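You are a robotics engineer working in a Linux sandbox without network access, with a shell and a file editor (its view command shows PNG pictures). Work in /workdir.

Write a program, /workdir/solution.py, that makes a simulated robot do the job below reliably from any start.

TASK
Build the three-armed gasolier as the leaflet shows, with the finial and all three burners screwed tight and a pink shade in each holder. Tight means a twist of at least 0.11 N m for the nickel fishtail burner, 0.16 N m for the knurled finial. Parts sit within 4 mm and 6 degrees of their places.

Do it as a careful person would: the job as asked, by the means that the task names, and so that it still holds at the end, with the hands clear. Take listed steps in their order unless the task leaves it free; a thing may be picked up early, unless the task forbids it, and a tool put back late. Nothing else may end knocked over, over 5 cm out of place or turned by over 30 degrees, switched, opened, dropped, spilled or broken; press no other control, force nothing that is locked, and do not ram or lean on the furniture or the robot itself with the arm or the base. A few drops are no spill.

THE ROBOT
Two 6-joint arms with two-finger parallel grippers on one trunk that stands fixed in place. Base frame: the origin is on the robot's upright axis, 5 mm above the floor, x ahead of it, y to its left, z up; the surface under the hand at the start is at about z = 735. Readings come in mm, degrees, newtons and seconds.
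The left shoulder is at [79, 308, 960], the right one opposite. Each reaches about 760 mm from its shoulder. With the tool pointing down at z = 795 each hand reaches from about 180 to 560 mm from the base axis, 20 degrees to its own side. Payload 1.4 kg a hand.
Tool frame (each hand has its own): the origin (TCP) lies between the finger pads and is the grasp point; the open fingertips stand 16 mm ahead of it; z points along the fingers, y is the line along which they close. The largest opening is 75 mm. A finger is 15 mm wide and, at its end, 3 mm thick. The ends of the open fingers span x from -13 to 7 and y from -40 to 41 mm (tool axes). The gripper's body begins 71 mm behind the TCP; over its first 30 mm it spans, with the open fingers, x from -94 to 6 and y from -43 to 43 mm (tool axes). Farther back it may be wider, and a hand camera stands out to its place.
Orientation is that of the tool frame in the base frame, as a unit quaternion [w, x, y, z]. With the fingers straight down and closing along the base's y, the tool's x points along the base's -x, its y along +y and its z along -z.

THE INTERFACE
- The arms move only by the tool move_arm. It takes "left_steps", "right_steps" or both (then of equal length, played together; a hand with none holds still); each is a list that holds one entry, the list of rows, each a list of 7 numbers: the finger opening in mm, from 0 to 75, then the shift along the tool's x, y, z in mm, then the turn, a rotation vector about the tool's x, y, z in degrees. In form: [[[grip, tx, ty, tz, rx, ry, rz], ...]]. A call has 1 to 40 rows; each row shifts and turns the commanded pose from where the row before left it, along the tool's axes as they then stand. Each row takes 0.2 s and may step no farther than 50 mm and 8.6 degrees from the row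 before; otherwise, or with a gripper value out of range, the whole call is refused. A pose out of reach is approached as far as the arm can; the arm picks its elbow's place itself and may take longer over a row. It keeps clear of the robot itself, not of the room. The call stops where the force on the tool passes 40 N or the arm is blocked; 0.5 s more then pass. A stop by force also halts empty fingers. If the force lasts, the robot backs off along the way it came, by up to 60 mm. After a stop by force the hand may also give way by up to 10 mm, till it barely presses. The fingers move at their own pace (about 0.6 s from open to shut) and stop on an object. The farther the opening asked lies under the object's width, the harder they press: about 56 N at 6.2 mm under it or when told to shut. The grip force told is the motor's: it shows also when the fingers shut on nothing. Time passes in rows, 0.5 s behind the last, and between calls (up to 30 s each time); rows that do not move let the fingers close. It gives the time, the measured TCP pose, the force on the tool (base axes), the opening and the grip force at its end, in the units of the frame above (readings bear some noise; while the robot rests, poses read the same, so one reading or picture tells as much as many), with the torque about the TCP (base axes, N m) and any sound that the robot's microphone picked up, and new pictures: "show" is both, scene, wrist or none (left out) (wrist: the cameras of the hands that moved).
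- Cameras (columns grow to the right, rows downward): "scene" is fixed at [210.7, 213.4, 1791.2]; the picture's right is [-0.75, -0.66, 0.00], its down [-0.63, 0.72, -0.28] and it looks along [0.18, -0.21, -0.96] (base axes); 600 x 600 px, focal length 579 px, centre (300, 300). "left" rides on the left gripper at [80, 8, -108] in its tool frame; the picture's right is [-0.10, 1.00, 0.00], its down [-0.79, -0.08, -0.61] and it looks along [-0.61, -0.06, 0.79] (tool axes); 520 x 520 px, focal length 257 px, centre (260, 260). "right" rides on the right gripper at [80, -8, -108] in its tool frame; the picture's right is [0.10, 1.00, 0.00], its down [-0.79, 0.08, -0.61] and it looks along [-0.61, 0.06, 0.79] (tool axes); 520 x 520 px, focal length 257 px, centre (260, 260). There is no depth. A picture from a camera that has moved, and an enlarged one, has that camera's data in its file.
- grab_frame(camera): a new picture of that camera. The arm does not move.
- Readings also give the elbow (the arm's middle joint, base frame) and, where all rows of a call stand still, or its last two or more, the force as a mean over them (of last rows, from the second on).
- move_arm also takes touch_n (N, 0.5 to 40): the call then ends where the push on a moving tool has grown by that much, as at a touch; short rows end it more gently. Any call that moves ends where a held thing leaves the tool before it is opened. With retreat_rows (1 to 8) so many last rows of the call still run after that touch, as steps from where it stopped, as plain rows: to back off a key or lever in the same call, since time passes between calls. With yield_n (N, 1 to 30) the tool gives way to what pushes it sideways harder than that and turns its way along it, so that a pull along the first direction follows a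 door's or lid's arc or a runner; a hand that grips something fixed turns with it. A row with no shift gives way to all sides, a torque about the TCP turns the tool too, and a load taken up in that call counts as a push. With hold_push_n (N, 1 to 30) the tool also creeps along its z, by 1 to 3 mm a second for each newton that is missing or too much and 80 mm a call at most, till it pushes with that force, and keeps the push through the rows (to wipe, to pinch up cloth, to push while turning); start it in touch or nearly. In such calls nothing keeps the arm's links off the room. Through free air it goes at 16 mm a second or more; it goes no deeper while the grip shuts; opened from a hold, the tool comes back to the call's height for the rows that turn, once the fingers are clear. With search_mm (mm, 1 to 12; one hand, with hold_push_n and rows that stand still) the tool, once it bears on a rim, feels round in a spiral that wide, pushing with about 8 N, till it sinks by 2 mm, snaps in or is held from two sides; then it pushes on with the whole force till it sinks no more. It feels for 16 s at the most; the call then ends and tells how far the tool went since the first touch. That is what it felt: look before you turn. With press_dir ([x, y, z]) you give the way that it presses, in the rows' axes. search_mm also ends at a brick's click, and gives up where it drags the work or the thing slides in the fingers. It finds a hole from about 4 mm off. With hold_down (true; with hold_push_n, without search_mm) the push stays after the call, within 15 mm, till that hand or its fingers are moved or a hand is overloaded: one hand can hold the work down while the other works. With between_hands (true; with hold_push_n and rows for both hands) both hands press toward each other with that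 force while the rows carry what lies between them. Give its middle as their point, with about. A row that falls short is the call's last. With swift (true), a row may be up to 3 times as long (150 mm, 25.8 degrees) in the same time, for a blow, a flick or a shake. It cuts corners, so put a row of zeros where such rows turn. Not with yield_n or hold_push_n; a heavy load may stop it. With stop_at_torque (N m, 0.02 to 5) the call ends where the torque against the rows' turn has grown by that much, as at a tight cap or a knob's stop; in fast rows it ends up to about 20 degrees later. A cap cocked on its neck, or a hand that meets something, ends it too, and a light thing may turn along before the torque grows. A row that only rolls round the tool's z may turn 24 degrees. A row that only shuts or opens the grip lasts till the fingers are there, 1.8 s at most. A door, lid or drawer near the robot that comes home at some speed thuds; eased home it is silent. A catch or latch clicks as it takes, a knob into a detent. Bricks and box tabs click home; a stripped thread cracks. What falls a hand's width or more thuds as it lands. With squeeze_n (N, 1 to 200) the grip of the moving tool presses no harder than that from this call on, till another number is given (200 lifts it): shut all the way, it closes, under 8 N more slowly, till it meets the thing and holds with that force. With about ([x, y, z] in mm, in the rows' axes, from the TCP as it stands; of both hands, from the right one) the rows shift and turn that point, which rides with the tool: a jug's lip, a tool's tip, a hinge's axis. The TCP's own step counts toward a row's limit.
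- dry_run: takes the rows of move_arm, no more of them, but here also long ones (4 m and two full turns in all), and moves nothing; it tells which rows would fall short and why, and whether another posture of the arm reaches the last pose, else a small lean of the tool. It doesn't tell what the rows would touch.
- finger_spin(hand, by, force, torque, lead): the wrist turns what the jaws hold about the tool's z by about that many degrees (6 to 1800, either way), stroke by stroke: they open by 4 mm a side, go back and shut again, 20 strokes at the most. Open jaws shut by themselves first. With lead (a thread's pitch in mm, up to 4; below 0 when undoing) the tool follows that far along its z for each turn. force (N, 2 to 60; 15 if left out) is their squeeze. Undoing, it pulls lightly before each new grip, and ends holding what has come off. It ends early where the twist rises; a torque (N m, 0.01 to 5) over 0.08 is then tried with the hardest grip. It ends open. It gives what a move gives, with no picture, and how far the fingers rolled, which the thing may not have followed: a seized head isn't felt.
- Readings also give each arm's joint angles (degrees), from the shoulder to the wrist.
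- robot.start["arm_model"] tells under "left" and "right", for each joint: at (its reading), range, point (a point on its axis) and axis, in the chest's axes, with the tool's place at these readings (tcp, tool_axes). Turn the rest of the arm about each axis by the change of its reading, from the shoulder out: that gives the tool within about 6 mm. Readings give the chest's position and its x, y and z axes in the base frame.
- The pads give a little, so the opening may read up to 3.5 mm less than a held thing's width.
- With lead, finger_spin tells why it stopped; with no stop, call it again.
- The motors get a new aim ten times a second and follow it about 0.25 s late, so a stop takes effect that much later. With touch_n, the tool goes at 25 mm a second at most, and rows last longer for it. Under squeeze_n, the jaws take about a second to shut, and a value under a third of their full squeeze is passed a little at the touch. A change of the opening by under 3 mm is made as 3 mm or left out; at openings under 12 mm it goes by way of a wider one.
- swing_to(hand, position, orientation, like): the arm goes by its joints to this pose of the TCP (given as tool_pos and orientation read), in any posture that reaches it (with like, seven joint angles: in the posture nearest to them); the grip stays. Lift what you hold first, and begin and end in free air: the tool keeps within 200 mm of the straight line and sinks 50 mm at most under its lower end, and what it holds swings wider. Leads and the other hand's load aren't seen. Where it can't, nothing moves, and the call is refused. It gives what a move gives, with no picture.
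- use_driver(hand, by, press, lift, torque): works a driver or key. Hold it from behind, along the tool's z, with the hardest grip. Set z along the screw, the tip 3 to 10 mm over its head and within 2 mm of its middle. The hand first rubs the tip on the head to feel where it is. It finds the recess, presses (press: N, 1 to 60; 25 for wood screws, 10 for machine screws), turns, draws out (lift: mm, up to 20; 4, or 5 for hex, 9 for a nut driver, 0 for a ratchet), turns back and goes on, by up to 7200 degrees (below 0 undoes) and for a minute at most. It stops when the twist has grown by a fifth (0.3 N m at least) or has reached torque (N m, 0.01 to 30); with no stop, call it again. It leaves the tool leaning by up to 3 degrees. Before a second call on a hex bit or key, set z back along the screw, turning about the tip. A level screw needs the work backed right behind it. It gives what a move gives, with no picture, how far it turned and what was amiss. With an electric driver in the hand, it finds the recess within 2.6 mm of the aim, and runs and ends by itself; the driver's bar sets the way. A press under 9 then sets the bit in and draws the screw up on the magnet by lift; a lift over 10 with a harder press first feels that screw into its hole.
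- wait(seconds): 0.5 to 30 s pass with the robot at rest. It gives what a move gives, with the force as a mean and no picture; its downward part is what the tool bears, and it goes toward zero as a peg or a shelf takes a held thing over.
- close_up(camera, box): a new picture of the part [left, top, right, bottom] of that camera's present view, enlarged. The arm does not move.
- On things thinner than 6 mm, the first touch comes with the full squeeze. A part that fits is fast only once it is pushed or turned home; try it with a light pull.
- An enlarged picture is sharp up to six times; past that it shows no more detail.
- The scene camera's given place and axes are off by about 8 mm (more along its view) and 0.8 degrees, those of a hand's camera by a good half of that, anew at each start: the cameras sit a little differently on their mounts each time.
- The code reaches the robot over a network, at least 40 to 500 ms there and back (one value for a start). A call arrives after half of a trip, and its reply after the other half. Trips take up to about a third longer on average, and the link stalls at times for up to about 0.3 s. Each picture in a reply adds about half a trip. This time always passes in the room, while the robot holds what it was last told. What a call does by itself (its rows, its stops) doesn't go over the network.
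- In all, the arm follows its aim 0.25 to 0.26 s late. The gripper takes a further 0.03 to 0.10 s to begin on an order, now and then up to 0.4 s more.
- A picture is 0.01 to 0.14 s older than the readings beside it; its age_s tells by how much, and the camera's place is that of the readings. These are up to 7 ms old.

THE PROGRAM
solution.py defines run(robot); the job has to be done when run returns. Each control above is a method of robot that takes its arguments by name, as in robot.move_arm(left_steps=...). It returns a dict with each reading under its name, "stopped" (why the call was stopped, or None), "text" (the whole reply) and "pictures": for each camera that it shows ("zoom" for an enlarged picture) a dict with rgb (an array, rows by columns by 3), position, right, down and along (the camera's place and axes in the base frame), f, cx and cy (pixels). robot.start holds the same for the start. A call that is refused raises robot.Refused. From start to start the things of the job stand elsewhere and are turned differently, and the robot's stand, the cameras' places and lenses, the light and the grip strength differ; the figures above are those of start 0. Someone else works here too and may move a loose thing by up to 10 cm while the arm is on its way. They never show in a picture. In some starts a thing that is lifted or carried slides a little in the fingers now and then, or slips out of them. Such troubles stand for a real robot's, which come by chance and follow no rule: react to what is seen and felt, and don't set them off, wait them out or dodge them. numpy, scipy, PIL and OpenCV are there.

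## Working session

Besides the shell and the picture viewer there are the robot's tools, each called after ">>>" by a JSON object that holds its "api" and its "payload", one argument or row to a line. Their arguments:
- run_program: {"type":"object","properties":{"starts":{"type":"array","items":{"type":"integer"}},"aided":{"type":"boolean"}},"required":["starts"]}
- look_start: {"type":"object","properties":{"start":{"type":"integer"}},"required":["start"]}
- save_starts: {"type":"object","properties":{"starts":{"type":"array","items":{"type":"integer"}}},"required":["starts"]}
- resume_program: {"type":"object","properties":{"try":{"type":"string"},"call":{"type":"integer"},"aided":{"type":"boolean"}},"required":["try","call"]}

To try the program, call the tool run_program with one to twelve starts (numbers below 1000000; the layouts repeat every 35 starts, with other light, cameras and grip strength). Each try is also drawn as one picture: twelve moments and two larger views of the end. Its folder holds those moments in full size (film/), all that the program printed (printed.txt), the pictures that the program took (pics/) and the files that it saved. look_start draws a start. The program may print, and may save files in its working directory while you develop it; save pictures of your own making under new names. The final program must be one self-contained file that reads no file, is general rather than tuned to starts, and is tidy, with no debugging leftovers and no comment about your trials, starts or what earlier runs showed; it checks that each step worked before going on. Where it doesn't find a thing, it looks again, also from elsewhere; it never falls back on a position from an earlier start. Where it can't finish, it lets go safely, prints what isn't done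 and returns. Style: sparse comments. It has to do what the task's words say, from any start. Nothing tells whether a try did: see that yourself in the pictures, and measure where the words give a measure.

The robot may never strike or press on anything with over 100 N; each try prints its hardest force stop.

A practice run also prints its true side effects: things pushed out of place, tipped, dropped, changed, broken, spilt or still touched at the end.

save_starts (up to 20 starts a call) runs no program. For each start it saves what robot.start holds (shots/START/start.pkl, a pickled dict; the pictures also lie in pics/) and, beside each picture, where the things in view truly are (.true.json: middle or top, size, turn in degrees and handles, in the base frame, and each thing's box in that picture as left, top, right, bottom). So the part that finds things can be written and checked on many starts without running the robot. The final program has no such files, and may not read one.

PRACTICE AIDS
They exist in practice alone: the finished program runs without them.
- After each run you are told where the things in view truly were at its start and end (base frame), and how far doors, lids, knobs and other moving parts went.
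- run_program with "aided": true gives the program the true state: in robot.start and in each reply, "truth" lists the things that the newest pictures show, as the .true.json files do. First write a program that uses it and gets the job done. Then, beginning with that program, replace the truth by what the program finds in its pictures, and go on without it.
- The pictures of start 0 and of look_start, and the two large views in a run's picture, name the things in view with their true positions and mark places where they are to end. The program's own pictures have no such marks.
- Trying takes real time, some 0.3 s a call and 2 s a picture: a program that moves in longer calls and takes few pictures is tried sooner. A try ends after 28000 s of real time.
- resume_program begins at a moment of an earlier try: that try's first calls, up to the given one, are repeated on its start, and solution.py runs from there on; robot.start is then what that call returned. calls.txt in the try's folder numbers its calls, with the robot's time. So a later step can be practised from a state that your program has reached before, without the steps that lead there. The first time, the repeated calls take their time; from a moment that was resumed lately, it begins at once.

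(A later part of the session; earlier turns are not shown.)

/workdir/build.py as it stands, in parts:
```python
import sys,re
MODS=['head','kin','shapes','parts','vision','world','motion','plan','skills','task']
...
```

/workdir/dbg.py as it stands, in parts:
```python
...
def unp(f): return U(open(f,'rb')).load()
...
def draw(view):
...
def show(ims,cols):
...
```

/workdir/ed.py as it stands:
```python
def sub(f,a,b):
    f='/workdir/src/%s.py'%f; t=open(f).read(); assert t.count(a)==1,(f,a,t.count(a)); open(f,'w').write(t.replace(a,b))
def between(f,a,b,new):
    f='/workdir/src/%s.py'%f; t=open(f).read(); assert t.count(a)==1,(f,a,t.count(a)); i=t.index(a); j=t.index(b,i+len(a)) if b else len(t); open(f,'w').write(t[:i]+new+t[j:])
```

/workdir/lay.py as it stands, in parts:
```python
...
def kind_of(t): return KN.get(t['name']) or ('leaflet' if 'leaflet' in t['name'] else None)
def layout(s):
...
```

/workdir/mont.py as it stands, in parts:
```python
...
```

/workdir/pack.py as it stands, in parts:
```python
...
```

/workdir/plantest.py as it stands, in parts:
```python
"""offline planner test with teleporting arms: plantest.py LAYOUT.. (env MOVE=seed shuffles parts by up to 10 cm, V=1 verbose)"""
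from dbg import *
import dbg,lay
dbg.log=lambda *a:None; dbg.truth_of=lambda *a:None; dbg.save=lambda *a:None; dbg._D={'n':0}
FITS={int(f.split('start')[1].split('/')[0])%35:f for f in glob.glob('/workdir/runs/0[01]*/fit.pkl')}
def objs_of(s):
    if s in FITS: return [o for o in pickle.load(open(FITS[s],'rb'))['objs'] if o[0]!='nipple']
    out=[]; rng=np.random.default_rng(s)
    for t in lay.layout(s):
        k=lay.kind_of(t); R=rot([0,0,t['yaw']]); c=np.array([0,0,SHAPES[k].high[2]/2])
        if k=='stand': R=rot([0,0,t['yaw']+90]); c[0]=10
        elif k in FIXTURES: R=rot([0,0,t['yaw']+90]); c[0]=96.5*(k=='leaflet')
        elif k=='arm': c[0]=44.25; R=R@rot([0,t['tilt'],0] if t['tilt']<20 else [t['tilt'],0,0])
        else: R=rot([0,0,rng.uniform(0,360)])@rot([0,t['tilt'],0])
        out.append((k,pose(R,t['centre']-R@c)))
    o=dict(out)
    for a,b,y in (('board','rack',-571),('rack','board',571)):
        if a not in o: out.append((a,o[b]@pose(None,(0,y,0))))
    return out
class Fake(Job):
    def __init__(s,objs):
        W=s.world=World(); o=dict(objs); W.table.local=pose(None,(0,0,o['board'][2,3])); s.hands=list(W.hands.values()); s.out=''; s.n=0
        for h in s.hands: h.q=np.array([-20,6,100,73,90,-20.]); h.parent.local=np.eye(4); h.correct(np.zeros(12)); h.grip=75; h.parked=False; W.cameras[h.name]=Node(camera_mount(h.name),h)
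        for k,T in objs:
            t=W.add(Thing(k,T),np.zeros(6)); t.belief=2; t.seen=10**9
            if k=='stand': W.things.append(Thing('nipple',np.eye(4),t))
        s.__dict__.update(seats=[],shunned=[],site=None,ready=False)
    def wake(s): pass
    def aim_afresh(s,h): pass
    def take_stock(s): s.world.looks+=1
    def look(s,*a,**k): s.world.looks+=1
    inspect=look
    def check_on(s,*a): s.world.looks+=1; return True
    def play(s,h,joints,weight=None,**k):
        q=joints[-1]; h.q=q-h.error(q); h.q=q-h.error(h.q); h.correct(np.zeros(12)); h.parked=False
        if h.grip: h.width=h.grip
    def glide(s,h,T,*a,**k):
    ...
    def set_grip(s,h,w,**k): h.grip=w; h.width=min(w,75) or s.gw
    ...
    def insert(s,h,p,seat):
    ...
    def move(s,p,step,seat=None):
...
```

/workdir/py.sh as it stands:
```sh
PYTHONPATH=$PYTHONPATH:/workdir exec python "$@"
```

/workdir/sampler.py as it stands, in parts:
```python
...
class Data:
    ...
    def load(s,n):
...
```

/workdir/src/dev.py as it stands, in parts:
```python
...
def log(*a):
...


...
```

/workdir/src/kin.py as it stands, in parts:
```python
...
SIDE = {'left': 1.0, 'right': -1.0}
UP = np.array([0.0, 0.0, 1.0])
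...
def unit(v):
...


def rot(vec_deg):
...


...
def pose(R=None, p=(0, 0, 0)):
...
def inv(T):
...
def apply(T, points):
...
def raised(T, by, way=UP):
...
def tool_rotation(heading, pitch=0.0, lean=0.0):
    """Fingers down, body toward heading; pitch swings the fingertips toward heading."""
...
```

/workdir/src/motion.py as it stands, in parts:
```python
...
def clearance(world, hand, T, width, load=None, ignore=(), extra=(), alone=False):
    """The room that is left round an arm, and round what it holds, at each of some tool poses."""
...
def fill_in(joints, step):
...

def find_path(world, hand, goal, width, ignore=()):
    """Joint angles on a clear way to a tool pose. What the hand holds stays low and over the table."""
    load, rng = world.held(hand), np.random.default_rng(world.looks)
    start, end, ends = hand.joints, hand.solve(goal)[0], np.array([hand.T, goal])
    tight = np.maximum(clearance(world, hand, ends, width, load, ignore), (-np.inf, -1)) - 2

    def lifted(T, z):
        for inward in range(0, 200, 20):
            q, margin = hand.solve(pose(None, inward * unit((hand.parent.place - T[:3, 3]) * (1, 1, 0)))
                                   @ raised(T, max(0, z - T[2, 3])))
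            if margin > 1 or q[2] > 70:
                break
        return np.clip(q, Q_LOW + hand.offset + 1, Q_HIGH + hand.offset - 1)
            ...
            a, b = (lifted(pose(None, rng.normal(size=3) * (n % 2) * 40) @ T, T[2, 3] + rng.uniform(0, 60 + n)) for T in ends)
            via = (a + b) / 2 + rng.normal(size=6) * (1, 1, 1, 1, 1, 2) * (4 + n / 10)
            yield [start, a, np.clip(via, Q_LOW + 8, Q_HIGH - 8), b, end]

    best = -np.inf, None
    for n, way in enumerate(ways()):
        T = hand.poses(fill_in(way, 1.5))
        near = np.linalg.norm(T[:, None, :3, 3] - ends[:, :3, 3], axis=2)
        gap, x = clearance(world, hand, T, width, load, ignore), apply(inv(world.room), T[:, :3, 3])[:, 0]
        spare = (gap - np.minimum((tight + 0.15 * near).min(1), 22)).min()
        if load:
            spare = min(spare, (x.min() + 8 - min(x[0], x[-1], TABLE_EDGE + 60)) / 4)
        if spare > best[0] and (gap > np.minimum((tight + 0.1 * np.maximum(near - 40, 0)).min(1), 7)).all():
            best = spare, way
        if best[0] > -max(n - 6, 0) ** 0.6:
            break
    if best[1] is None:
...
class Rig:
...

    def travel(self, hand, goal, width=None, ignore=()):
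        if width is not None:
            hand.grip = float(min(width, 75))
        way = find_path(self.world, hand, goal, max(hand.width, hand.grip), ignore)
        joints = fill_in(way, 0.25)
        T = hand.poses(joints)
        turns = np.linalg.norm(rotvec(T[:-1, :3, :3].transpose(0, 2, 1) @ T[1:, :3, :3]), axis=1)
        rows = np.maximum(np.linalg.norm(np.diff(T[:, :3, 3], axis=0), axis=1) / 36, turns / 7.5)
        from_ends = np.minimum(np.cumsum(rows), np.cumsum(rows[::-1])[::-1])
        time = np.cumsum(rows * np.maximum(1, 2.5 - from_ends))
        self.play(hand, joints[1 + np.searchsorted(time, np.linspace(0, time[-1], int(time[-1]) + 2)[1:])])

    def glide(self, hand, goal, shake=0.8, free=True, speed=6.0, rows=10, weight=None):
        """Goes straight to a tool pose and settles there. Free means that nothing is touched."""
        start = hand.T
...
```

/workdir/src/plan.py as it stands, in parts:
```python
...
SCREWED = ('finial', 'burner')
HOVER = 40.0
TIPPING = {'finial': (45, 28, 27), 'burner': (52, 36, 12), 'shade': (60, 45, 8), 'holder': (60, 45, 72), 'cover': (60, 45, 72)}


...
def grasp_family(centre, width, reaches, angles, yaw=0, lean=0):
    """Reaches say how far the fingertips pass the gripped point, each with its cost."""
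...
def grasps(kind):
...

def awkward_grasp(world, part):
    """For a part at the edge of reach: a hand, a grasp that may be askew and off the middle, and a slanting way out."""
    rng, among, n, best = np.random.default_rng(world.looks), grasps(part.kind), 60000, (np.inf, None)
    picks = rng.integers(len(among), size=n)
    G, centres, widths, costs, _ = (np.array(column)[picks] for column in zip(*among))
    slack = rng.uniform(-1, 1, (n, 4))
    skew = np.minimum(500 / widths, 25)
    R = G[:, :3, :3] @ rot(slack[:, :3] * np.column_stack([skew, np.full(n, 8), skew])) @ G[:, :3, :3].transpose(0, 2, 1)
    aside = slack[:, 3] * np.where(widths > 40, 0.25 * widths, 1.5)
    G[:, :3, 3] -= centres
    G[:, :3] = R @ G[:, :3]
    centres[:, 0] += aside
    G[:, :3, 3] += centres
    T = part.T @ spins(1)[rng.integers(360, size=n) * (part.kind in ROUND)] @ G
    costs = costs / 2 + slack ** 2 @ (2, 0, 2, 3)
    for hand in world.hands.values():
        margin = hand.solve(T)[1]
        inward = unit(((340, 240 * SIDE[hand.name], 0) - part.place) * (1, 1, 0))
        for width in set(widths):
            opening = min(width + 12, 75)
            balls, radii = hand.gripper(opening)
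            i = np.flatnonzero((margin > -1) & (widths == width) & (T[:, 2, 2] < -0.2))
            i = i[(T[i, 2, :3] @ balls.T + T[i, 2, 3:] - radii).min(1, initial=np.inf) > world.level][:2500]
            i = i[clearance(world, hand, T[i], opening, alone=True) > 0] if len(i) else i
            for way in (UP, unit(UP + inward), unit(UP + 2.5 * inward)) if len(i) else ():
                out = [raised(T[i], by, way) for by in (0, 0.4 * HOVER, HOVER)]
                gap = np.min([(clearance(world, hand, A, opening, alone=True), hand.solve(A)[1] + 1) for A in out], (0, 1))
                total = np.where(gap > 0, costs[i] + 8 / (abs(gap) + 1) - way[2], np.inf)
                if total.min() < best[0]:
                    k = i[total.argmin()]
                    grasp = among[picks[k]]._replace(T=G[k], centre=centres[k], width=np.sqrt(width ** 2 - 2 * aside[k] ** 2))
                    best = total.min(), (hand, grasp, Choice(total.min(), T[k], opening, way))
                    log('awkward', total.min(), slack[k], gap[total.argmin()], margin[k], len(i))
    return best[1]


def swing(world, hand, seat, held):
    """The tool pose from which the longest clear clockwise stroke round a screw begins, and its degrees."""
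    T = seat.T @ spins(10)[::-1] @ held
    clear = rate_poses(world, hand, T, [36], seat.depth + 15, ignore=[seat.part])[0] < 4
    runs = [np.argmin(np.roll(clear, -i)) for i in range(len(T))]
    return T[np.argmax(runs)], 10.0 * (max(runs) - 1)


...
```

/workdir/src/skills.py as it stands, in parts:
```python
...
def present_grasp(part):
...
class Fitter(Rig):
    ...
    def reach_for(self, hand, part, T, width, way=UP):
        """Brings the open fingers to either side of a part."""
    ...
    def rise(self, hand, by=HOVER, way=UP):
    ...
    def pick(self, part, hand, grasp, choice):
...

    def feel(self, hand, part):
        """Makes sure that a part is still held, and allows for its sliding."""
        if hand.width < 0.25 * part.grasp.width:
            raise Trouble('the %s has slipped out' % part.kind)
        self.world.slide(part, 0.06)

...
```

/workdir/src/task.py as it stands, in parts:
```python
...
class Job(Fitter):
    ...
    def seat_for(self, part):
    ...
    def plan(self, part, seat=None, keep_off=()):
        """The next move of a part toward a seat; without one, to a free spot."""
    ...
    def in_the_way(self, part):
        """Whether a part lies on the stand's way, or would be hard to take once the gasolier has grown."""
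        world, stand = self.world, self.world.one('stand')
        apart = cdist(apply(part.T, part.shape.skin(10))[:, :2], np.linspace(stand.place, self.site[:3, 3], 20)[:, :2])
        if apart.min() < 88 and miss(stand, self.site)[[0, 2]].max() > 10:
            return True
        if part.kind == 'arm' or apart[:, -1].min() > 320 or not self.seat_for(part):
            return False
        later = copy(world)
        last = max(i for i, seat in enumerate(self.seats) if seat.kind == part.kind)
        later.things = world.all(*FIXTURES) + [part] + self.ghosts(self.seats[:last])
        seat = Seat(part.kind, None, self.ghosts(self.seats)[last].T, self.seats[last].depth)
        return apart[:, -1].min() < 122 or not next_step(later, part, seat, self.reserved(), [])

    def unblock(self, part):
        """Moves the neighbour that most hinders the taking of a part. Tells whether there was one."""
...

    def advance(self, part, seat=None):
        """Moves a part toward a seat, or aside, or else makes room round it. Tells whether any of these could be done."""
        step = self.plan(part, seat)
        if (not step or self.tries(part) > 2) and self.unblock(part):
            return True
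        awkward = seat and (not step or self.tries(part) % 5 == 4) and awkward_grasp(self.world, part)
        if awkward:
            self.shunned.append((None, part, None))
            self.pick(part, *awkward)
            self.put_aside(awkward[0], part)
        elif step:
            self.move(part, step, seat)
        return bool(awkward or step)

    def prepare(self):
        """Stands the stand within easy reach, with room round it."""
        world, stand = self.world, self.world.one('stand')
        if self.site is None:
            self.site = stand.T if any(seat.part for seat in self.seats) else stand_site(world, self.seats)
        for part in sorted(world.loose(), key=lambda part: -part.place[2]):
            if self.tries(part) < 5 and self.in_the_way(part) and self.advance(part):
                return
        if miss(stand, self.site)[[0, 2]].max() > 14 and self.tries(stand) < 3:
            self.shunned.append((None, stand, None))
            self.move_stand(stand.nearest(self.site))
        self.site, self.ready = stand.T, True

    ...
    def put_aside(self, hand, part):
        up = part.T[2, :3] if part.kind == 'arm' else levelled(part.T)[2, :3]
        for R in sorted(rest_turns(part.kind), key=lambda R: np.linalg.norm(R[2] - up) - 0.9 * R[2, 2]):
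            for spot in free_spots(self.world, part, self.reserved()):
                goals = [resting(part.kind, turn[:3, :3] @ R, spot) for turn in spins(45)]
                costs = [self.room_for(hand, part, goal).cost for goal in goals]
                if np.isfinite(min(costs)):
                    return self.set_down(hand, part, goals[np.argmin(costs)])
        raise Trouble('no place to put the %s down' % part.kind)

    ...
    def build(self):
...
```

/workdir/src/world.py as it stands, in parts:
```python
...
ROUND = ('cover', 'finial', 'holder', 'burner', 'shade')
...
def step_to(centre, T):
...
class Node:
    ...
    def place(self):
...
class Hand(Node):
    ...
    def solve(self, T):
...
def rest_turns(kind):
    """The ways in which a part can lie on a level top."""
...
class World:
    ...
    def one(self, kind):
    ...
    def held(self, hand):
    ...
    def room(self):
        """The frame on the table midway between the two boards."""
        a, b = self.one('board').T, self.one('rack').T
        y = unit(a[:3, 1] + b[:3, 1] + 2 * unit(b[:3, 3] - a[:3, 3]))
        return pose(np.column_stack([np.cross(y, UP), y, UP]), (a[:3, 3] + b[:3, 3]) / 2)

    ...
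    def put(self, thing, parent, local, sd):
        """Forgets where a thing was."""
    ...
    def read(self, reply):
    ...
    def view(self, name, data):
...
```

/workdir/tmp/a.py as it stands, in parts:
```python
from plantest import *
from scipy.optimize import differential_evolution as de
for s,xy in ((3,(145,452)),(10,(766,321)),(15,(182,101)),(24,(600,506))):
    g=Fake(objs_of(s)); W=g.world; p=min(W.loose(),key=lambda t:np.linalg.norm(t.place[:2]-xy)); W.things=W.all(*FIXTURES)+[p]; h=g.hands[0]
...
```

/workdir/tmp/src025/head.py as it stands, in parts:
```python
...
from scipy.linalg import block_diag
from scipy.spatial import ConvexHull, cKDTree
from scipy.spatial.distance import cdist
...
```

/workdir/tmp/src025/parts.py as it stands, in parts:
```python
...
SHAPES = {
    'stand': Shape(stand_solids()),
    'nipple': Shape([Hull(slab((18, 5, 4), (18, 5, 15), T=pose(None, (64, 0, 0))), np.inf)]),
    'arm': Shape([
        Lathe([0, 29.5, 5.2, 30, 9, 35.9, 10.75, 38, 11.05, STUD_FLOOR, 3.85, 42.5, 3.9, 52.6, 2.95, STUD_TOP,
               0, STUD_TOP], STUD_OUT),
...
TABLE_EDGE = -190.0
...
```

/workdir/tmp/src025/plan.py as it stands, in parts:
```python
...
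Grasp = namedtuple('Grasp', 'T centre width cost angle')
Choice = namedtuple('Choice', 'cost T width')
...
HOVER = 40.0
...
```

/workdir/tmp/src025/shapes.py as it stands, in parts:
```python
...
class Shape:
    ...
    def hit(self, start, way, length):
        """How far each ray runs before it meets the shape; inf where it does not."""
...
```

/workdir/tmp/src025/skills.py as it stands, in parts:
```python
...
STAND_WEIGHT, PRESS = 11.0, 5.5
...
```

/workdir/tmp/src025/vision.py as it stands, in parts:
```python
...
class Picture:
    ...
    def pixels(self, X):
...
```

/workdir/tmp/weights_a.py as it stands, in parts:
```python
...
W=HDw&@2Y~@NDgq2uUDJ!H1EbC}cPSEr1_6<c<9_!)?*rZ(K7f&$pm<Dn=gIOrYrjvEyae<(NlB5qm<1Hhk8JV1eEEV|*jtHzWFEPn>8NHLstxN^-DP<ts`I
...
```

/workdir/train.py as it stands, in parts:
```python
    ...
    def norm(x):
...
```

```bash
cd /workdir && cat > tmp/e.py <<'E'
from ed import *
between('plan',"def awkward_grasp(","def swing(world",'''def awkward_grasp(world, part):
    """For a part at the edge of reach: a hand, a grasp that may be askew and off the middle, and a slanting way out.

    A grasp of no width stands for shut fingertips that press on a flat part, to drag it."""
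    among = grasps(part.kind)
    if part.kind in DRAGGED_BY:
        among = among + [g for lean in range(-60, 61, 15) for g in grasp_family(DRAGGED_BY[part.kind], 0, [(0, 6)], [0], 0, lean)]
    table = [np.array(column) for column in zip(*among)]

    def unpack(x):
        G, centres, widths, costs, _ = (column[((x[0] + 1) / 2.001 * len(among)).astype(int)] for column in table)
        skew, aside = np.minimum(500 / (widths + 1), 25), x[1] * np.where(widths > 40, 0.25 * widths, 1.5)
        R = G[:, :3, :3] @ rot(np.column_stack([x[2] * skew, x[3] * 12, x[4] * skew])) @ G[:, :3, :3].transpose(0, 2, 1)
        G[:, :3, 3] -= centres
        G[:, :3], centres[:, 0] = R @ G[:, :3], centres[:, 0] + aside
        G[:, :3, 3] += centres
        T = G.copy()
        T[:, :3] = rot(np.outer(x[5] * 200 * (part.kind in ROUND), UP)) @ G[:, :3]
        return G, centres, widths, costs / 2 + (3, 2, 0, 2) @ x[1:5] ** 2, part.T @ T, unit(np.insert(2.5 * x[6:].T, 2, 1, 1))

    def cost(x, hand):
        _, _, widths, costs, T, ways = unpack(x)
        out = np.repeat(T[:, None], 3, 1)
        out[..., :3, 3] += ways[:, None] * [[0], [0.4 * HOVER], [HOVER]]
        gap = hand.solve(out)[1] + 1
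        for width in set(widths):
            same = widths == width
            room = clearance(world, hand, out[same].reshape(-1, 4, 4), width and width + 10, alone=True)
            gap[same] = np.minimum(gap[same], room.reshape(-1, 3))
        return costs + 8 / (np.maximum(gap.min(1), 0) + 1) - ways[:, 2] + (20 - 5 * np.minimum(gap, 0).sum(1)) * (gap.min(1) < 0)

    found = {hand: differential_evolution(cost, [(-1, 1)] * 8, [hand], maxiter=80, popsize=50, seed=world.looks,
                                          polish=False, updating='deferred', vectorized=True)
             for hand in world.hands.values() if np.linalg.norm((hand.parent.place - part.place)[:2]) < 780}
    hand = min(found, key=lambda hand: found[hand].fun, default=None)
    log('awkward', [(r.fun, r.x) for r in found.values()])
    if not hand or found[hand].fun > 25:
        return None
    G, centre, width, own, T, way = (column[0] for column in unpack(found[hand].x[:, None]))
    return hand, Grasp(G, centre, width, own, np.degrees(np.arctan2(G[0, 2], -G[2, 2]))), Choice(own, T, width and width + 10, way)


''')
sub('plan',"HOVER = 40.0\n","HOVER = 40.0\nDRAGGED_BY = {'cover': (0, 0, 20), 'holder': (0, 0, 9)}\n")
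sub('head',"from scipy.spatial import C","from scipy.optimize import differential_evolution\nfrom scipy.spatial import C")
sub('skills',"    def feel(self, hand, part):",'''    def drag(self, part, hand, choice):
        """Presses the shut fingertips on a flat part and draws it toward the middle of the hand's reach."""
        shift = pose(None, 50 * unit(((340, 240 * SIDE[hand.name], 0) - part.place) * (1, 1, 0)))
        self.reach_for(hand, part, *choice[1:])
        T = raised(hand.T, -5)
        self.glide(hand, T, 0.6, False, 1.5, 6, -PRESS)
        self.glide(hand, shift @ T, 0.55, False, 2, 2)
        self.world.put(part, None, shift @ part.T, (9, 9, 2, 4, 4, 0))
        self.rise(hand)
        self.check_on(hand, part)

    def feel(self, hand, part):''')
sub('task',"""            self.shunned.append((None, part, None))
            self.pick(part, *awkward)
            self.put_aside(awkward[0], part)
""","""            self.fetch(part, *awkward)
""")
sub('task',"    def advance(self, part",'''    def fetch(self, part, hand, grasp, choice):
        self.shunned.append((None, part, None))
        if not grasp.width:
            return self.drag(part, hand, choice)
        self.pick(part, hand, grasp, choice)
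        self.put_aside(hand, part)

    def advance(self, part''')
t=open('plantest.py').read()
t=t.replace("dbg.log=lambda *a:None;","dbg.log=lambda *a:a[0]=='awkward' and os.environ.get('V') and print([(round(f,1),x.round(1)) for f,x in a[1]],file=sys.stderr);").replace("if h.grip: h.width=h.grip","if h.grip or not s.world.held(h): h.width=h.grip")
open('plantest.py','w').write(t)
import lay
for s in (24,25): print([(t['name'][-16:],t['centre'],t['yaw']) for t in lay.layout(s) if 'board' in t['name'] or s==25 and 'holder' in t['name']])
E
sh py.sh tmp/e.py; export V=1; python plantest.py 3 10  > tmp/p0.txt 2>&1 & python plantest.py 15  > tmp/p1.txt 2>&1 ; wait; cat tmp/p0.txt tmp/p1.txt | uniq | cut -c1-330 | head -30
```

```text
[(np.float64(2.3), array([-0. ,  0.1, -0. ,  1. ,  0. ,  0.9, -0. ,  0.2])), (np.float64(503.7), array([ 0.6, -0.1,  0.6,  0.2, -0.3,  0.1,  1. , -1. ]))]
3 ok n18 t45  s*L0> a*L-30> h*L-30> aL0 aL20 aL10 cL0 f~L-100> f~L60@0/240 hL0 hL-10 hR20 b~R70@0/230 bL0@0/240 b~R70@0/240 sL-10 sL0 sL-10 1x no room to leave the arm.
[(np.float64(3.7), array([ 0.6,  0. , -0. , -0.1, -0. ,  0.5, -0. ,  0. ]))]
10 ok n18 t18  a*~L-30>(18) h*R0> STAND167 aL10 aL10 aL50 cL45 f~L70@0/240 hL20 hL-10 hR0 b~R-50> bL0@10/150 bR40@0/240 b~R-40@0/230 sL40 sR50 s~R100> s~R50
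[(np.float64(2.5), array([-0.1,  0.4,  0.5,  0.6,  0.3,  0.7,  0.2,  0. ])), (np.float64(3.7), array([ 0.9, -0. ,  0.1, -1. , -0. , -0.7, -0. ,  0. ]))]
15 FAIL [] n7 t51  STAND38 aL0 aL-20(10) aL40(10) cL0 f~L-50@0/230 hR30 hR-30 1x no room to leave the holder. 14x no holder can be found.Traceback (most recent call last):
  File "/workdir/tmp/e.py", line 76, in <module>
    for s in (24,25): print([(t['name'][-16:],t['centre'],t['yaw']) for t in lay.layout(s) if 'board' in t['name'] or s==25 and 'holder' in t['name']])
                                                                             ^^^^^^^^^^
AttributeError: module 'lay' has no attribute 'layout'
```

```bash
cd /workdir && rm -f tmp/lay.py; cat > tmp/a.py <<'E'
from plantest import *
for s in (24,25,15): print([(t['name'][-16:],t['centre'],t['yaw'],t['tilt']) for t in lay.layout(s) if 'board' in t['name'] and s==24 or s!=24 and 'holder' in t['name']])
g=Fake(objs_of(25)); o=g.room_for
def f(h,p,goal,*a):
    c=o(h,p,goal,*a)
    if np.isinf(c.cost): print(p.kind,goal,p.local,p.grasp.T,present_grasp(p).T,h.T,h.solve(h.T)); raise KeyError
    return c
g.room_for=f
g.build()
E
sh py.sh tmp/a.py 2>&1 | grep -vE "^ +(File|~|\^|self|return|choice|g.b)"| head -40
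```

```text
[('lass parts board', [398.0, -148.0, 742.0], -97.0, 0)]
[('ced glass holder', [686.0, -62.0, 760.0], 85.0, 14), ('ced glass holder', [658.0, 91.0, 755.0], 178.0, 0), ('ced glass holder', [421.0, -315.0, 755.0], 81.0, 0)]
[('ced glass holder', [189.0, -80.0, 747.0], -174.0, 20), ('ced glass holder', [246.0, -297.0, 750.0], 88.0, 0), ('ced glass holder', [288.0, -376.0, 749.0], -103.0, 27)]
holder [[  1.     0.     0.   433.3 ]
 [  0.     1.     0.     4.97]
 [  0.     0.     1.   757.5 ]
 [  0.     0.     0.     1.  ]] [[-0.44  0.32 -0.84 10.19]
 [ 0.59  0.81  0.   -0.13]
 [ 0.68 -0.49 -0.54 18.84]
 [ 0.    0.    0.    1.  ]] [[ -0.54  -0.     0.84 -10.35]
 [  0.     1.     0.    -0.03]
 [ -0.84   0.    -0.54  18.75]
 [  0.     0.     0.     1.  ]] [[ -0.54  -0.     0.84 -10.35]
 [  0.     1.     0.     0.08]
 [ -0.84   0.    -0.54  18.75]
 [  0.     0.     0.     1.  ]] [[ -0.6   -0.38   0.7  678.88]
 [ -0.36   0.91   0.19 -63.5 ]
 [ -0.71  -0.14  -0.69 812.81]
 [  0.     0.     0.     1.  ]] (array([22.7 , 71.36, 40.25, 22.21, 95.6 , -5.77]), np.float64(7.246234681372988))
Traceback (most recent call last):
KeyError
```

```bash
cd /workdir && cat > tmp/e.py <<'E'
from ed import *
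sub('plan',"'holder': (60, 45, 72), 'cover': (60, 45, 72)","'holder': (46, 42, 72), 'cover': (45, 40, 72)")
sub('task',"""        for R in sorted(rest_turns(part.kind), key=lambda R: np.linalg.norm(R[2] - up) - 0.9 * R[2, 2]):
""","""        turns = sorted(rest_turns(part.kind), key=lambda R: np.linalg.norm(R[2] - up) - 0.9 * R[2, 2])
        for R in turns + [tool_rotation(0) @ part.local[:3, :3]]:
""")
E
sh py.sh tmp/e.py; cat > tmp/a.py <<'E'
from plantest import *
for s in range(35):
    B={lay.kind_of(t):t for t in lay.layout(s)}
    if 'board' in B and 'rack' in B: print(s,(rot([0,0,-90-B['board']['yaw']])@np.subtract(B['rack']['centre'],B['board']['centre']))[:2].round(),end=' ')
print([(t['name'][-6:],t['centre'],t['yaw'],t['tilt']) for t in lay.layout(24) if lay.kind_of(t) in('arm','finial','stand')])
E
sh py.sh tmp/a.py; python mont.py 2 500 shots/24/pics/000_scene.png shots/24/pics/000_left.png
```

```text
[(' stand', [506.0, 121.0, 804.0], -85.0, 0), ('ll arm', [292.0, 396.0, 768.0], 58.0, 4), ('ll arm', [446.0, 566.0, 768.0], -45.0, 4), ('ll arm', [332.0, 242.0, 762.0], 158.0, 3), ('finial', [600.0, 506.0, 749.0], -113.0, 90)]
```

View /workdir/tmp/m.png

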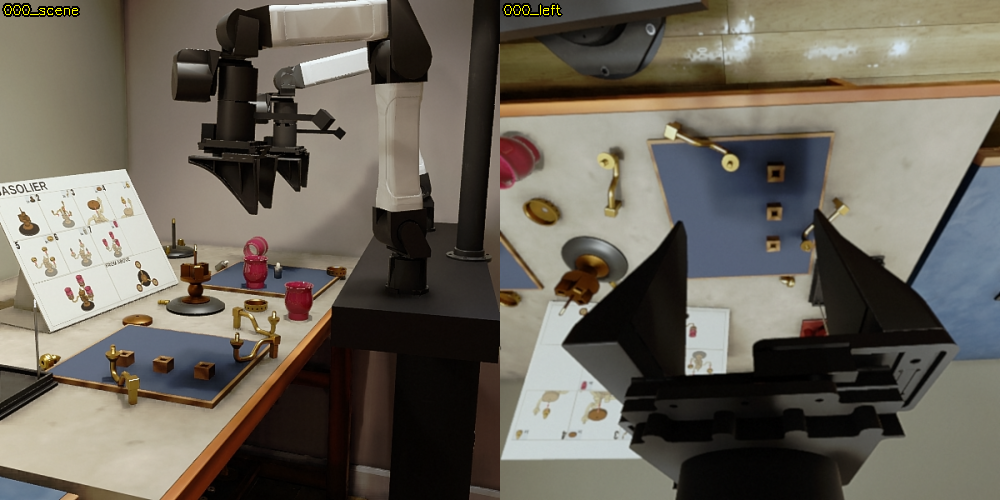

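```bash
cd /workdir && cat > tmp/a.py <<'E'
from plantest import *
for s in FITS:
    o=dict(objs_of(s)); print(s,step_to(np.zeros(3),inv(o['board'])@o['rack'])[[0,1,5]].round(),end=' ')
class R: start=pickle.load(open('shots/24/start.pkl','rb'))
g=Job(R); g.wake(); W=g.world; print(step_to(np.zeros(3),inv(W.one('board').T)@W.one('rack').T),W.one('board').T,W.one('rack').place)
show([cv2.resize(draw(W.view(n,R.start['pictures'][n])),(450,450)) for n in ('scene','left','right')],3)
E
sh py.sh tmp/a.py
```

```text
5 [ 28. 575.  -1.] 13 [-10. 581.  -1.] 0 [  0. 571.  -0.] 10 [ -0. 571.   0.] 7 [  0. 571.   0.] 1 [ -0. 571.  -0.] 3 [ -6. 561.  -1.] 8 [ -1. 571.   0.] 11 [  5. 578.  -2.] 4 [  0. 571.   0.] 2 [  0. 571.  -0.] 31 [ -1. 571.   0.] 6 [ -0. 571.   0.] 12 [-31. 580.   4.] 20 [ -0. 571.   0.] 9 [ -0. 571.  -0.] [-30.53 587.42   0.01  -0.    -0.     2.19] [[   0.99    0.12    0.    396.66]
 [  -0.12    0.99    0.   -153.64]
 [  -0.     -0.      1.    735.17]
 [   0.      0.      0.      1.  ]] [434.08 433.37 748.77]
```

View /workdir/tmp/m.png

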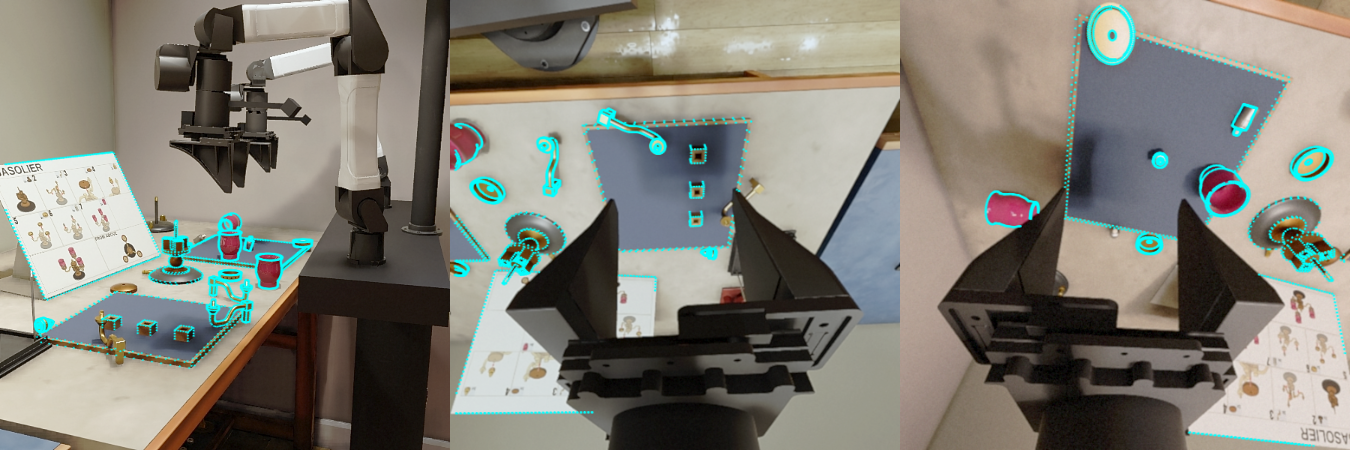

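```bash
cd /workdir && cat > tmp/a.py <<'E'
from plantest import *
out={}
for s in range(35):
    class R: start=pickle.load(open(f'shots/{s}/start.pkl','rb'))
    g=Job(R); g.wake(); W=g.world; out[s]={k:inv(W.one('board').T)@W.one(k).T for k in ('rack','leaflet')}
    print(s,step_to(np.zeros(3),out[s]['rack'])[[0,1,5]].round().astype(int),end='')
pickle.dump(out,open('tmp/fixtures.pkl','wb'))
E
sh py.sh tmp/a.py; python - <<'E'
t=open('plantest.py').read()
i=t.index("    o=dict(out)\n"); j=t.index("class Fake")
t=t[:i]+"""    o=dict(out)
    if 'board' not in o:
        class R: start=pickle.load(open(f'shots/{s}/start.pkl','rb'))
        g=Job(R); g.wake(); o['board']=g.world.one('board').T; o['board'][2,3]=o['stand'][2,3]; out.append(('board',o['board']))
    return out+[(k,o['board']@T) for k,T in pickle.load(open('tmp/fixtures.pkl','rb'))[s].items()]
"""+t[j:]
t=t.replace("    def wake(s): pass","""    def wake(s): pass
    def travel(s,h,goal,*a):
        try: super().travel(h,goal,*a)
        except Blocked: pickle.dump((s.world,h,goal),open('tmp/blk/%d.pkl'%len(os.listdir('tmp/blk')),'wb')); raise""").replace("def objs_of","Shape.__reduce__=lambda self:(dbg._ShapeOf,(next(k for k,v in SHAPES.items() if v is self),))\ndef objs_of")
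open('plantest.py','w').write(t)
E
mkdir -p tmp/blk; python plantest.py 15 25 23  > tmp/p0.txt 2>&1 & python plantest.py 24 0 5 27 > tmp/p1.txt 2>&1 ; wait; cat tmp/p0.txt tmp/p1.txt | uniq | cut -c1-330 | head -30; ls tmp/blk | wc -l
```

```text
0 [ -2 573   0]1 [ -2 572   0]2 [ -2 571   0]3 [ -7 560  -1]4 [  1 572   0]5 [ 25 576   0]6 [ -3 572   0]7 [ -3 573   0]8 [ -1 572   0]9 [ -5 573   0]10 [  1 577   0]11 [  5 580  -2]12 [-31 581   4]13 [-12 581  -1]14 [  0 575   0]15 [ 11 587   1]16 [  0 572   0]17 [ -1 572   0]18 [ 77 588  -8]19 [  0 575   0]20 [  1 570   0]21 [ -3 572   0]22 [  1 571   0]23 [-23 565   0]24 [-31 587   2]25 [ -2 571   0]26 [  2 572   0]27 [ -4 564  -1]28 [  6 590   0]29 [ -4 573   0]30 [118 577 -12]31 [ -4 572   1]32 [ -6 563  -1]33 [-10 564   1]34 [ 15 565  -2]
Still running in the background as job /tmp/bash_jobs.1000/f1e22bc06d78 (pid 9184).
```

```bash
cd /workdir && cat > tmp/b.py <<'E'
from plantest import *
ims=[]
for s in (18,30):
    class R: start=pickle.load(open(f'shots/{s}/start.pkl','rb'))
    g=Job(R); g.wake(); W=g.world
    for n in ('scene','left','right'):
        v=W.view(n,R.start['pictures'][n]); im=draw(v)
        for u in v.picture.pixels(apply(inv(v.camera.T)@W.room,[(TABLE_EDGE,y,0) for y in range(-600,600,15)])): cv2.circle(im,tuple(u.astype(int).tolist()),2,(255,0,0),-1)
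        ims.append(cv2.resize(im,(400,400)))
show(ims,3)
E
sh py.sh tmp/b.py; cat tmp/p0.txt tmp/p1.txt | uniq | cut -c1-330 | head -30; ls tmp/blk | wc -l
```

```text
15 FAIL [[182.0, 101.0]] n10 t337  14x no burner can be reached.
24 ok n16 t19 
0 ok n26 t52  2x no clear way for the left hand. 1x no clear way for the right hand.
5 ok n23 t34  3x no clear way for the right hand. 3x no clear way for the left hand.
27 FAIL [[204.0, -159.0]] n24 t87  8x no clear way for the right hand. 6x no clear way for the left hand.
23
```

View /workdir/tmp/m.png

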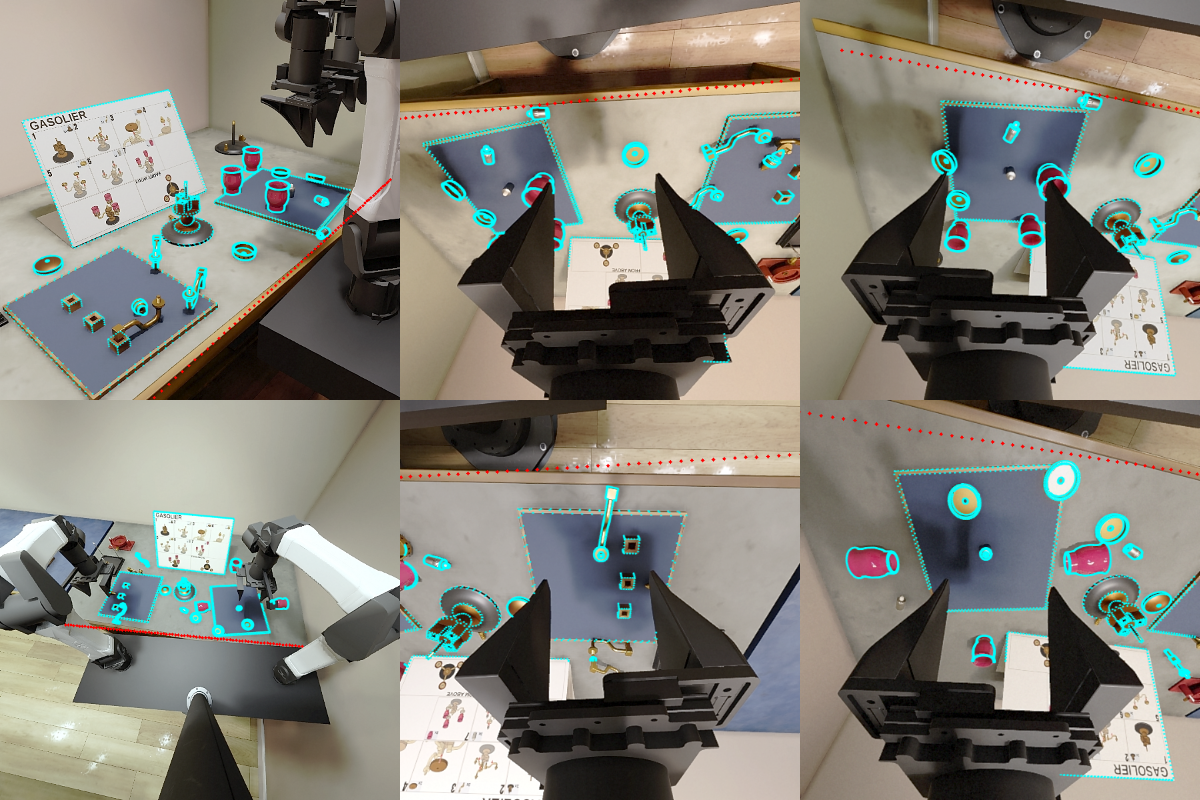

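```bash
cd /workdir && cat > tmp/b.py <<'E'
from plantest import *
F=pickle.load(open('tmp/fixtures.pkl','rb'))
print(*[step_to(np.zeros(3),f['leaflet'])[[0,1,5]].round().astype(int) for f in F.values() if abs(f['rack'][:2,3]-(-2,572)).max()<4])
for i in range(0,23):
    W,h,T=unp(f'tmp/blk/{i}.pkl'); E=np.array([h.T,T]); L=W.held(h)
    print(i,h.name,L and L.kind,h.place.round(),h.joints.round(),T[:3,3].round(),h.solve(T)[0].round(),clearance(W,h,E,max(h.width,h.grip),L).round(),clearance(W,h,E,max(h.width,h.grip),L,alone=True).round())
E
sh py.sh tmp/b.py | sed -E 's/\.//g; s/ +/ /g'
```

```text
[218 281 4] [197 305 1] [229 287 4] [190 266 0] [191 273 3] [209 297 -7] [227 297 -3] [231 276 1] [235 273 -1] [217 302 -1] [233 285 2] [212 296 0] [191 299 1] [215 301 3] [203 278 -1] [233 301 0] [236 271 -3] [219 268 1] [233 294 0]
0 left None [387 302 939] [-16 33 81 81 52 -21] [287 118 793] [ 49 12 142 12 93 -76] [ 40 -10] [ 40 -10]
1 right None [ 271 -367 1044] [-48 -17 112 81 36 -71] [286 116 793] [ 66 58 62 53 106 9] [38 -8] [38 -8]
2 left None [351 344 949] [-33 9 113 66 31 -85] [290 121 792] [ 35 9 144 12 70 -90] [40 -7] [40 -7]
3 right None [ 389 -281 1062] [-14 -12 108 47 47 -35] [367 92 793] [ 60 42 101 16 102 -114] [33 -6] [33 -6]
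4 left None [260 502 980] [-64 16 94 82 46 -48] [363 93 791] [ 47 26 127 3 125 28] [40 -5] [40 -5]
5 right None [ 389 -281 1062] [-14 -12 108 47 47 -35] [367 92 793] [ 60 42 101 16 102 -114] [33 -6] [33 -6]
6 left None [260 502 980] [-64 16 94 82 46 -48] [363 93 791] [ 47 26 127 3 125 28] [40 -5] [40 -5]
7 right None [ 389 -281 1062] [-14 -12 108 47 47 -35] [367 92 793] [ 60 42 101 16 102 -114] [33 -6] [33 -6]
8 left None [163 476 925] [-80 7 117 74 54 -51] [363 93 791] [ 47 26 127 3 125 28] [38 -5] [38 -5]
9 right None [ 457 -251 1145] [ -9 3 79 60 36 -72] [ 209 -153 807] [ 47 32 115 58 86 -29] [ 40 -14] [ 40 -14]
10 left None [246 508 943] [-78 18 112 82 51 104] [ 210 -149 805] [ 62 43 91 24 53 -34] [ 40 -13] [ 40 -13]
11 right None [ 457 -251 1145] [ -9 3 79 60 36 -72] [ 209 -153 807] [ 47 32 115 58 86 -29] [ 40 -14] [ 40 -14]
12 left None [246 508 943] [-78 18 112 82 51 104] [ 210 -149 805] [ 62 43 91 24 53 -34] [ 40 -13] [ 40 -13]
13 right None [ 457 -251 1145] [ -9 3 79 60 36 -72] [ 210 -155 808] [ 43 27 119 53 81 -32] [ 40 -13] [ 40 -13]
14 right None [ 457 -251 1145] [ -9 3 79 60 36 -72] [ 209 -153 807] [ 47 32 115 58 86 -29] [ 40 -14] [ 40 -14]
15 left None [246 508 943] [-78 18 112 82 51 104] [ 210 -149 805] [ 62 43 91 24 53 -34] [ 40 -13] [ 40 -13]
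16 right None [ 457 -251 1145] [ -9 3 79 60 36 -72] [ 209 -153 807] [ 47 32 115 58 86 -29] [ 40 -14] [ 40 -14]
17 left None [246 508 943] [-78 18 112 82 51 104] [ 210 -149 805] [ 62 43 91 24 53 -34] [ 40 -13] [ 40 -13]
18 right None [ 457 -251 1145] [ -9 3 79 60 36 -72] [ 209 -154 808] [ 43 25 122 51 80 -32] [ 40 -14] [ 40 -14]
19 right None [ 457 -251 1145] [ -9 3 79 60 36 -72] [ 209 -153 807] [ 47 32 115 58 86 -29] [ 40 -14] [ 40 -14]
20 left None [246 508 943] [-78 18 112 82 51 104] [ 210 -149 805] [ 62 43 91 24 53 -34] [ 40 -13] [ 40 -13]
21 right None [ 457 -251 1145] [ -9 3 79 60 36 -72] [ 209 -153 807] [ 47 32 115 58 86 -29] [ 40 -14] [ 40 -14]
22 left None [246 508 943] [-78 18 112 82 51 104] [ 210 -149 805] [ 62 43 91 24 53 -34] [ 40 -13] [ 40 -13]
```

```bash
cd /workdir && cat tmp/p0.txt | cut -c1-200; pkill -f plantest.py; cat > tmp/e.py <<'E'
from ed import *
sub('motion',"""    def travel(self, hand, goal, width=None, ignore=()):
        if width is not None:
            hand.grip = float(min(width, 75))
        way = find_path(self.world, hand, goal, max(hand.width, hand.grip), ignore)
        joints = fill_in(way, 0.25)
""","""    def travel(self, hand, goal, width=None):
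        world, opening = self.world, hand.width
        if width is not None and (width < opening or clearance(world, hand, hand.T[None], width)[0] > 3):
            hand.grip = opening = float(width)
        joints = fill_in(find_path(world, hand, goal, opening), 0.25)
""")
sub('motion',"""int(time[-1]) + 2)[1:])])
""","""int(time[-1]) + 2)[1:])])
        if width not in (None, hand.grip):
            self.set_grip(hand, width)
""")
sub('motion',"def find_path(world, hand, goal, width, ignore=()):","def find_path(world, hand, goal, width):")
sub('motion',"ends, width, load, ignore)","ends, width, load)")
sub('motion',"T, width, load, ignore), apply","T, width, load), apply")
sub('task',"awkward = seat and (not step","awkward = self.seat_for(part) and (not step")
sub('world',"""        y = unit(a[:3, 1] + b[:3, 1] + 2 * unit(b[:3, 3] - a[:3, 3]))
""","""        y = unit(np.median([a[:3, 1], b[:3, 1], unit(b[:3, 3] - a[:3, 3]), self.one('leaflet').T[:3, 1]], 0) * (1, 1, 0))
""")
E
sh py.sh tmp/e.py; rm tmp/blk/*; timeout 560 python plantest.py 15 25  > tmp/p0.txt 2>&1 & timeout 560 python plantest.py 0 5 27 23 18 22 > tmp/p1.txt 2>&1 ; wait; cat tmp/p0.txt tmp/p1.txt | uniq | cut -c1-330 | head -30; cat tmp/train_b.txt
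```

```text
15 FAIL [[182.0, 101.0]] n10 t337  14x no burner can be reached.
25 ok n17 t25 
15 FAIL [[182.0, 101.0]] n10 t343  14x no burner can be reached.
25 ok n17 t25 
0 ok n22 t38 
5 ok n17 t14 
27 ok n16 t11 
23 ok n17 t12 
18 ok n17 t14 
22 ok n17 t21 
100 16 [28.579  0.515  0.746  0.631  0.636  0.655  0.747  0.548] [17.169  0.428  0.698  0.573  0.658  0.65   0.736  0.528]
2000 441 [22.526  0.478  0.688  0.564  0.509  0.579  0.642  0.524] [15.834  0.414  0.647  0.525  0.499  0.607  0.663  0.526]
4000 707 [20.294  0.451  0.646  0.536  0.459  0.559  0.577  0.515] [14.173  0.382  0.592  0.516  0.533  0.58   0.635  0.528]
6000 1434 [19.363  0.438  0.633  0.52   0.441  0.546  0.551  0.512] [13.743  0.393  0.601  0.495  0.46   0.56   0.583  0.515]
8000 2282 [18.615  0.43   0.624  0.505  0.427  0.533  0.533  0.506] [13.55   0.374  0.583  0.491  0.481  0.544  0.56   0.504]
```

```bash
cd /workdir && cat > tmp/e.py <<'E'
from ed import *
between('plan',"    A grasp of no width stands","    table = [","""    A grasp of no width stands for shut fingertips that press on the part's top, to drag it.\"\"\"
    above = part.place + 60 * UP + [(0, 0, 0), (8, 0, 0), (0, 8, 0)]
    depths = np.minimum(part.shape.hit(apply(inv(part.T), above), np.tile(-part.T[2, :3], (3, 1)), np.inf), 200)
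    top = above[depths.argmin()] - (depths.min() - 6) * UP
    among = grasps(part.kind) + [g._replace(T=inv(part.T) @ g.T, centre=apply(inv(part.T), top))
                                 for lean in (-40, 0, 40) for yaw in range(0, 360, 60)
                                 for g in grasp_family(top, 0, [(0, 8)], (-24, 0, 24, 45), yaw, lean)]
""")
sub('plan',"x[5] * 200 * (part.kind in ROUND), UP)","x[5] * 200 * (part.kind in ROUND) * (widths > 0), UP)")
sub('plan',"DRAGGED_BY = {'cover': (0, 0, 20), 'holder': (0, 0, 9)}\n","")
sub('skills',"on a flat part and","on a part and")
E
sh py.sh tmp/e.py; export V=1; timeout 200 python plantest.py 15  > tmp/p0.txt 2>&1 & timeout 200 python plantest.py 10 3 > tmp/p1.txt 2>&1 ; wait; cat tmp/p0.txt tmp/p1.txt | uniq | sed 's/np.float64//g' | cut -c1-230 | head -30; python build.py dev full
```

```text
[((2.6), array([-0.7,  0.5,  0.5, -0.3,  0.3,  0.7,  0.2, -0. ])), ((2.7), array([-0.7,  0.4,  0.5, -0.2,  0.5,  0.7,  0.2, -0. ]))]
[((6.4), array([ 0.2, -0. , -0.1,  1. ,  0.8, -0.9,  0. , -0.1])), ((6.1), array([ 0.6, -0. ,  0.4,  1. , -0.4,  0.2,  0.1,  0. ]))]
15 ok n15 t55  b*~L-110> STAND34 aL0 aL-20(10) aL40(10) cL0 f~L-50@0/230 hL20 hR-10 hR-30 b~L-40@0/230 b~L70@0/240 bR0@0/230 sL-10 sR-10 sR-10
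[((4.4), array([-0.2, -0. ,  0. ,  0.6, -0. , -0.2, -0. ,  0. ]))]
10 ok n18 t18  a*~L-30>(18) h*R0> STAND167 aL10 aL10 aL50 cL45 f~L70@0/240 hL20 hL-10 hR0 b~R-50> bL0@10/150 bR40@0/240 b~R-40@0/230 sL40 sR50 s~R100> s~R50
[((4.4), array([ 0.9, -0.1,  0. ,  0.3, -0. , -0.9, -0. ,  0.1])), ((502.7), array([-0.3, -0.2, -0. , -0.8, -0.6,  0.1,  1. , -1. ]))]
[((4.8), array([ 0.2, -0. ,  0.2,  0.5, -0.4,  0.2,  0.2, -0.1])), ((239.4), array([ 0.8, -0.9, -0.5, -0.2, -0.2, -0.8,  0.9, -0.6]))]
[((4.1), array([ 0.3, -0. , -0. , -0.9,  0. ,  0.7,  0. ,  0. ])), ((37.8), array([ 0.5, -0.3,  0.5, -1. ,  0.7, -0.3,  0.3, -0.3]))]
[((6.4), array([ 0.3,  0.1,  0.2,  0.4, -0.1,  0.9,  0. , -0. ])), ((38.1), array([ 0.4, -0.1,  0.2, -1. ,  0.4,  0.6,  0.1, -0.1]))]
[((0.3), array([-1. , -0. ,  0. , -0.9,  0. , -0.9, -0. , -0. ])), ((4.9), array([ 0.5, -0.1,  0.3, -0.2, -0. ,  0.3,  0. , -0.1]))]
3 ok n18 t120  s*L0> a*L0>(17) s*L30> h*L-30>(15) aL0(10) aL20 aL10 cL0 f~L-60@0/240 hL0 hL-10 hR20 b~R70@0/230 bL0@0/240 b~R70@0/240 sL-10 sL0 sL-10
```

```bash
cd /workdir && cat > tmp/e.py <<'E'
from ed import *
between('plan',"def awkward_grasp(world, part):","    table = [",'''def presses(part):
    """Grasps of no width: the shut fingertips stand over the part's top, to press on it and drag it."""
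    above = part.place + 60 * UP + [(0, 0, 0), (8, 0, 0), (0, 8, 0)]
    depths = np.minimum(part.shape.hit(apply(inv(part.T), above), np.tile(-part.T[2, :3], (3, 1)), np.inf), 200)
    top = above[depths.argmin()] - (depths.min() - 6) * UP
    return [g._replace(T=inv(part.T) @ g.T, centre=apply(inv(part.T), top)) for lean in (-40, 0, 40)
            for yaw in range(0, 360, 60) for g in grasp_family(top, 0, [(0, 0)], (-24, 0, 24, 45), yaw, lean)]


def awkward_grasp(world, part, among):
    """For a part at the edge of reach: a hand, a grasp that may be askew and off the middle, and a slanting way out."""
''')
between('task',"    def fetch(self, part, hand","    def prepare(self):",'''    def fetch(self, part):
        """Brings a part from where it is hard to take to an easier place. Tells whether a way was found."""
        ways = [grasps(part.kind), presses(part)][::-1 if self.tries(part) % 3 == 2 else 1]
        for hand, grasp, choice in filter(None, (awkward_grasp(self.world, part, among) for among in ways)):
            self.shunned.append((None, part, None))
            if grasp.width:
                self.pick(part, hand, grasp, choice)
                self.put_aside(hand, part)
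            else:
                self.drag(part, hand, choice)
            return True
        return False

    def advance(self, part, seat=None):
        """Moves a part toward a seat, or aside, or else makes room round it. Tells whether any of these could be done."""
        step, tries = self.plan(part, seat), self.tries(part)
        if (not step or tries > 2) and self.unblock(part) or (not step or tries % 5 == 4) and self.fetch(part):
            return True
        if step:
            self.move(part, step, seat)
        return bool(step)

''')
sub('task',"if self.tries(part) < 5 and self.in_the_way(part)","if self.seat_for(part) and self.tries(part) < 5 and self.in_the_way(part)")
sub('task'," > 320 or not self.seat_for(part):"," > 320:")
E
sh py.sh tmp/e.py; export V=1; timeout 200 python plantest.py 15  > tmp/p0.txt 2>&1 & timeout 200 python plantest.py 10 3 > tmp/p1.txt 2>&1 ; wait; cat tmp/p0.txt tmp/p1.txt | uniq | sed 's/np.float64//g; s/, array([^)]*)//g' | cut -c1-130 | head -30; tail -1 tmp/train_b.txt; python pack.py nets/b;  python build.py dev full; cp -r src tmp/src027
```

```text
[((2.5)), ((2.5))]
[((41.1)), ((45.4))]
[((3.5)), ((3.5))]
15 ok n15 t69  b*~L-110> STAND34 aL0 aL-20(10) aL40(10) cL0 f~L-50@0/230 hL20 hR-10 hR-30 b~L-40@0/230 b~L70@0/240 bR0@0/230 sL-10
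[((39.6))]
[((0.3))]
10 ok n18 t27  a*~L-30>(18) h*R0> STAND167 aL10 aL10 aL50 cL45 f~L70@0/240 hL20 hL-10 hR0 b~R-50> bL0@10/150 bR40@0/240 b~R-40@0/2
[((2.3)), ((504.4))]
3 ok n18 t39  s*L0> a*R10>(20) h*L-30> aL-10 aL10 aL20 cL0 f~L-100> f~L60@0/240 hL0 hL-10 hR20 b~R70@0/230 bL0@0/240 b~R70@0/240 s
8000 2282 [18.615  0.43   0.624  0.505  0.427  0.533  0.533  0.506] [13.55   0.374  0.583  0.491  0.481  0.544  0.56   0.504]
152610
```

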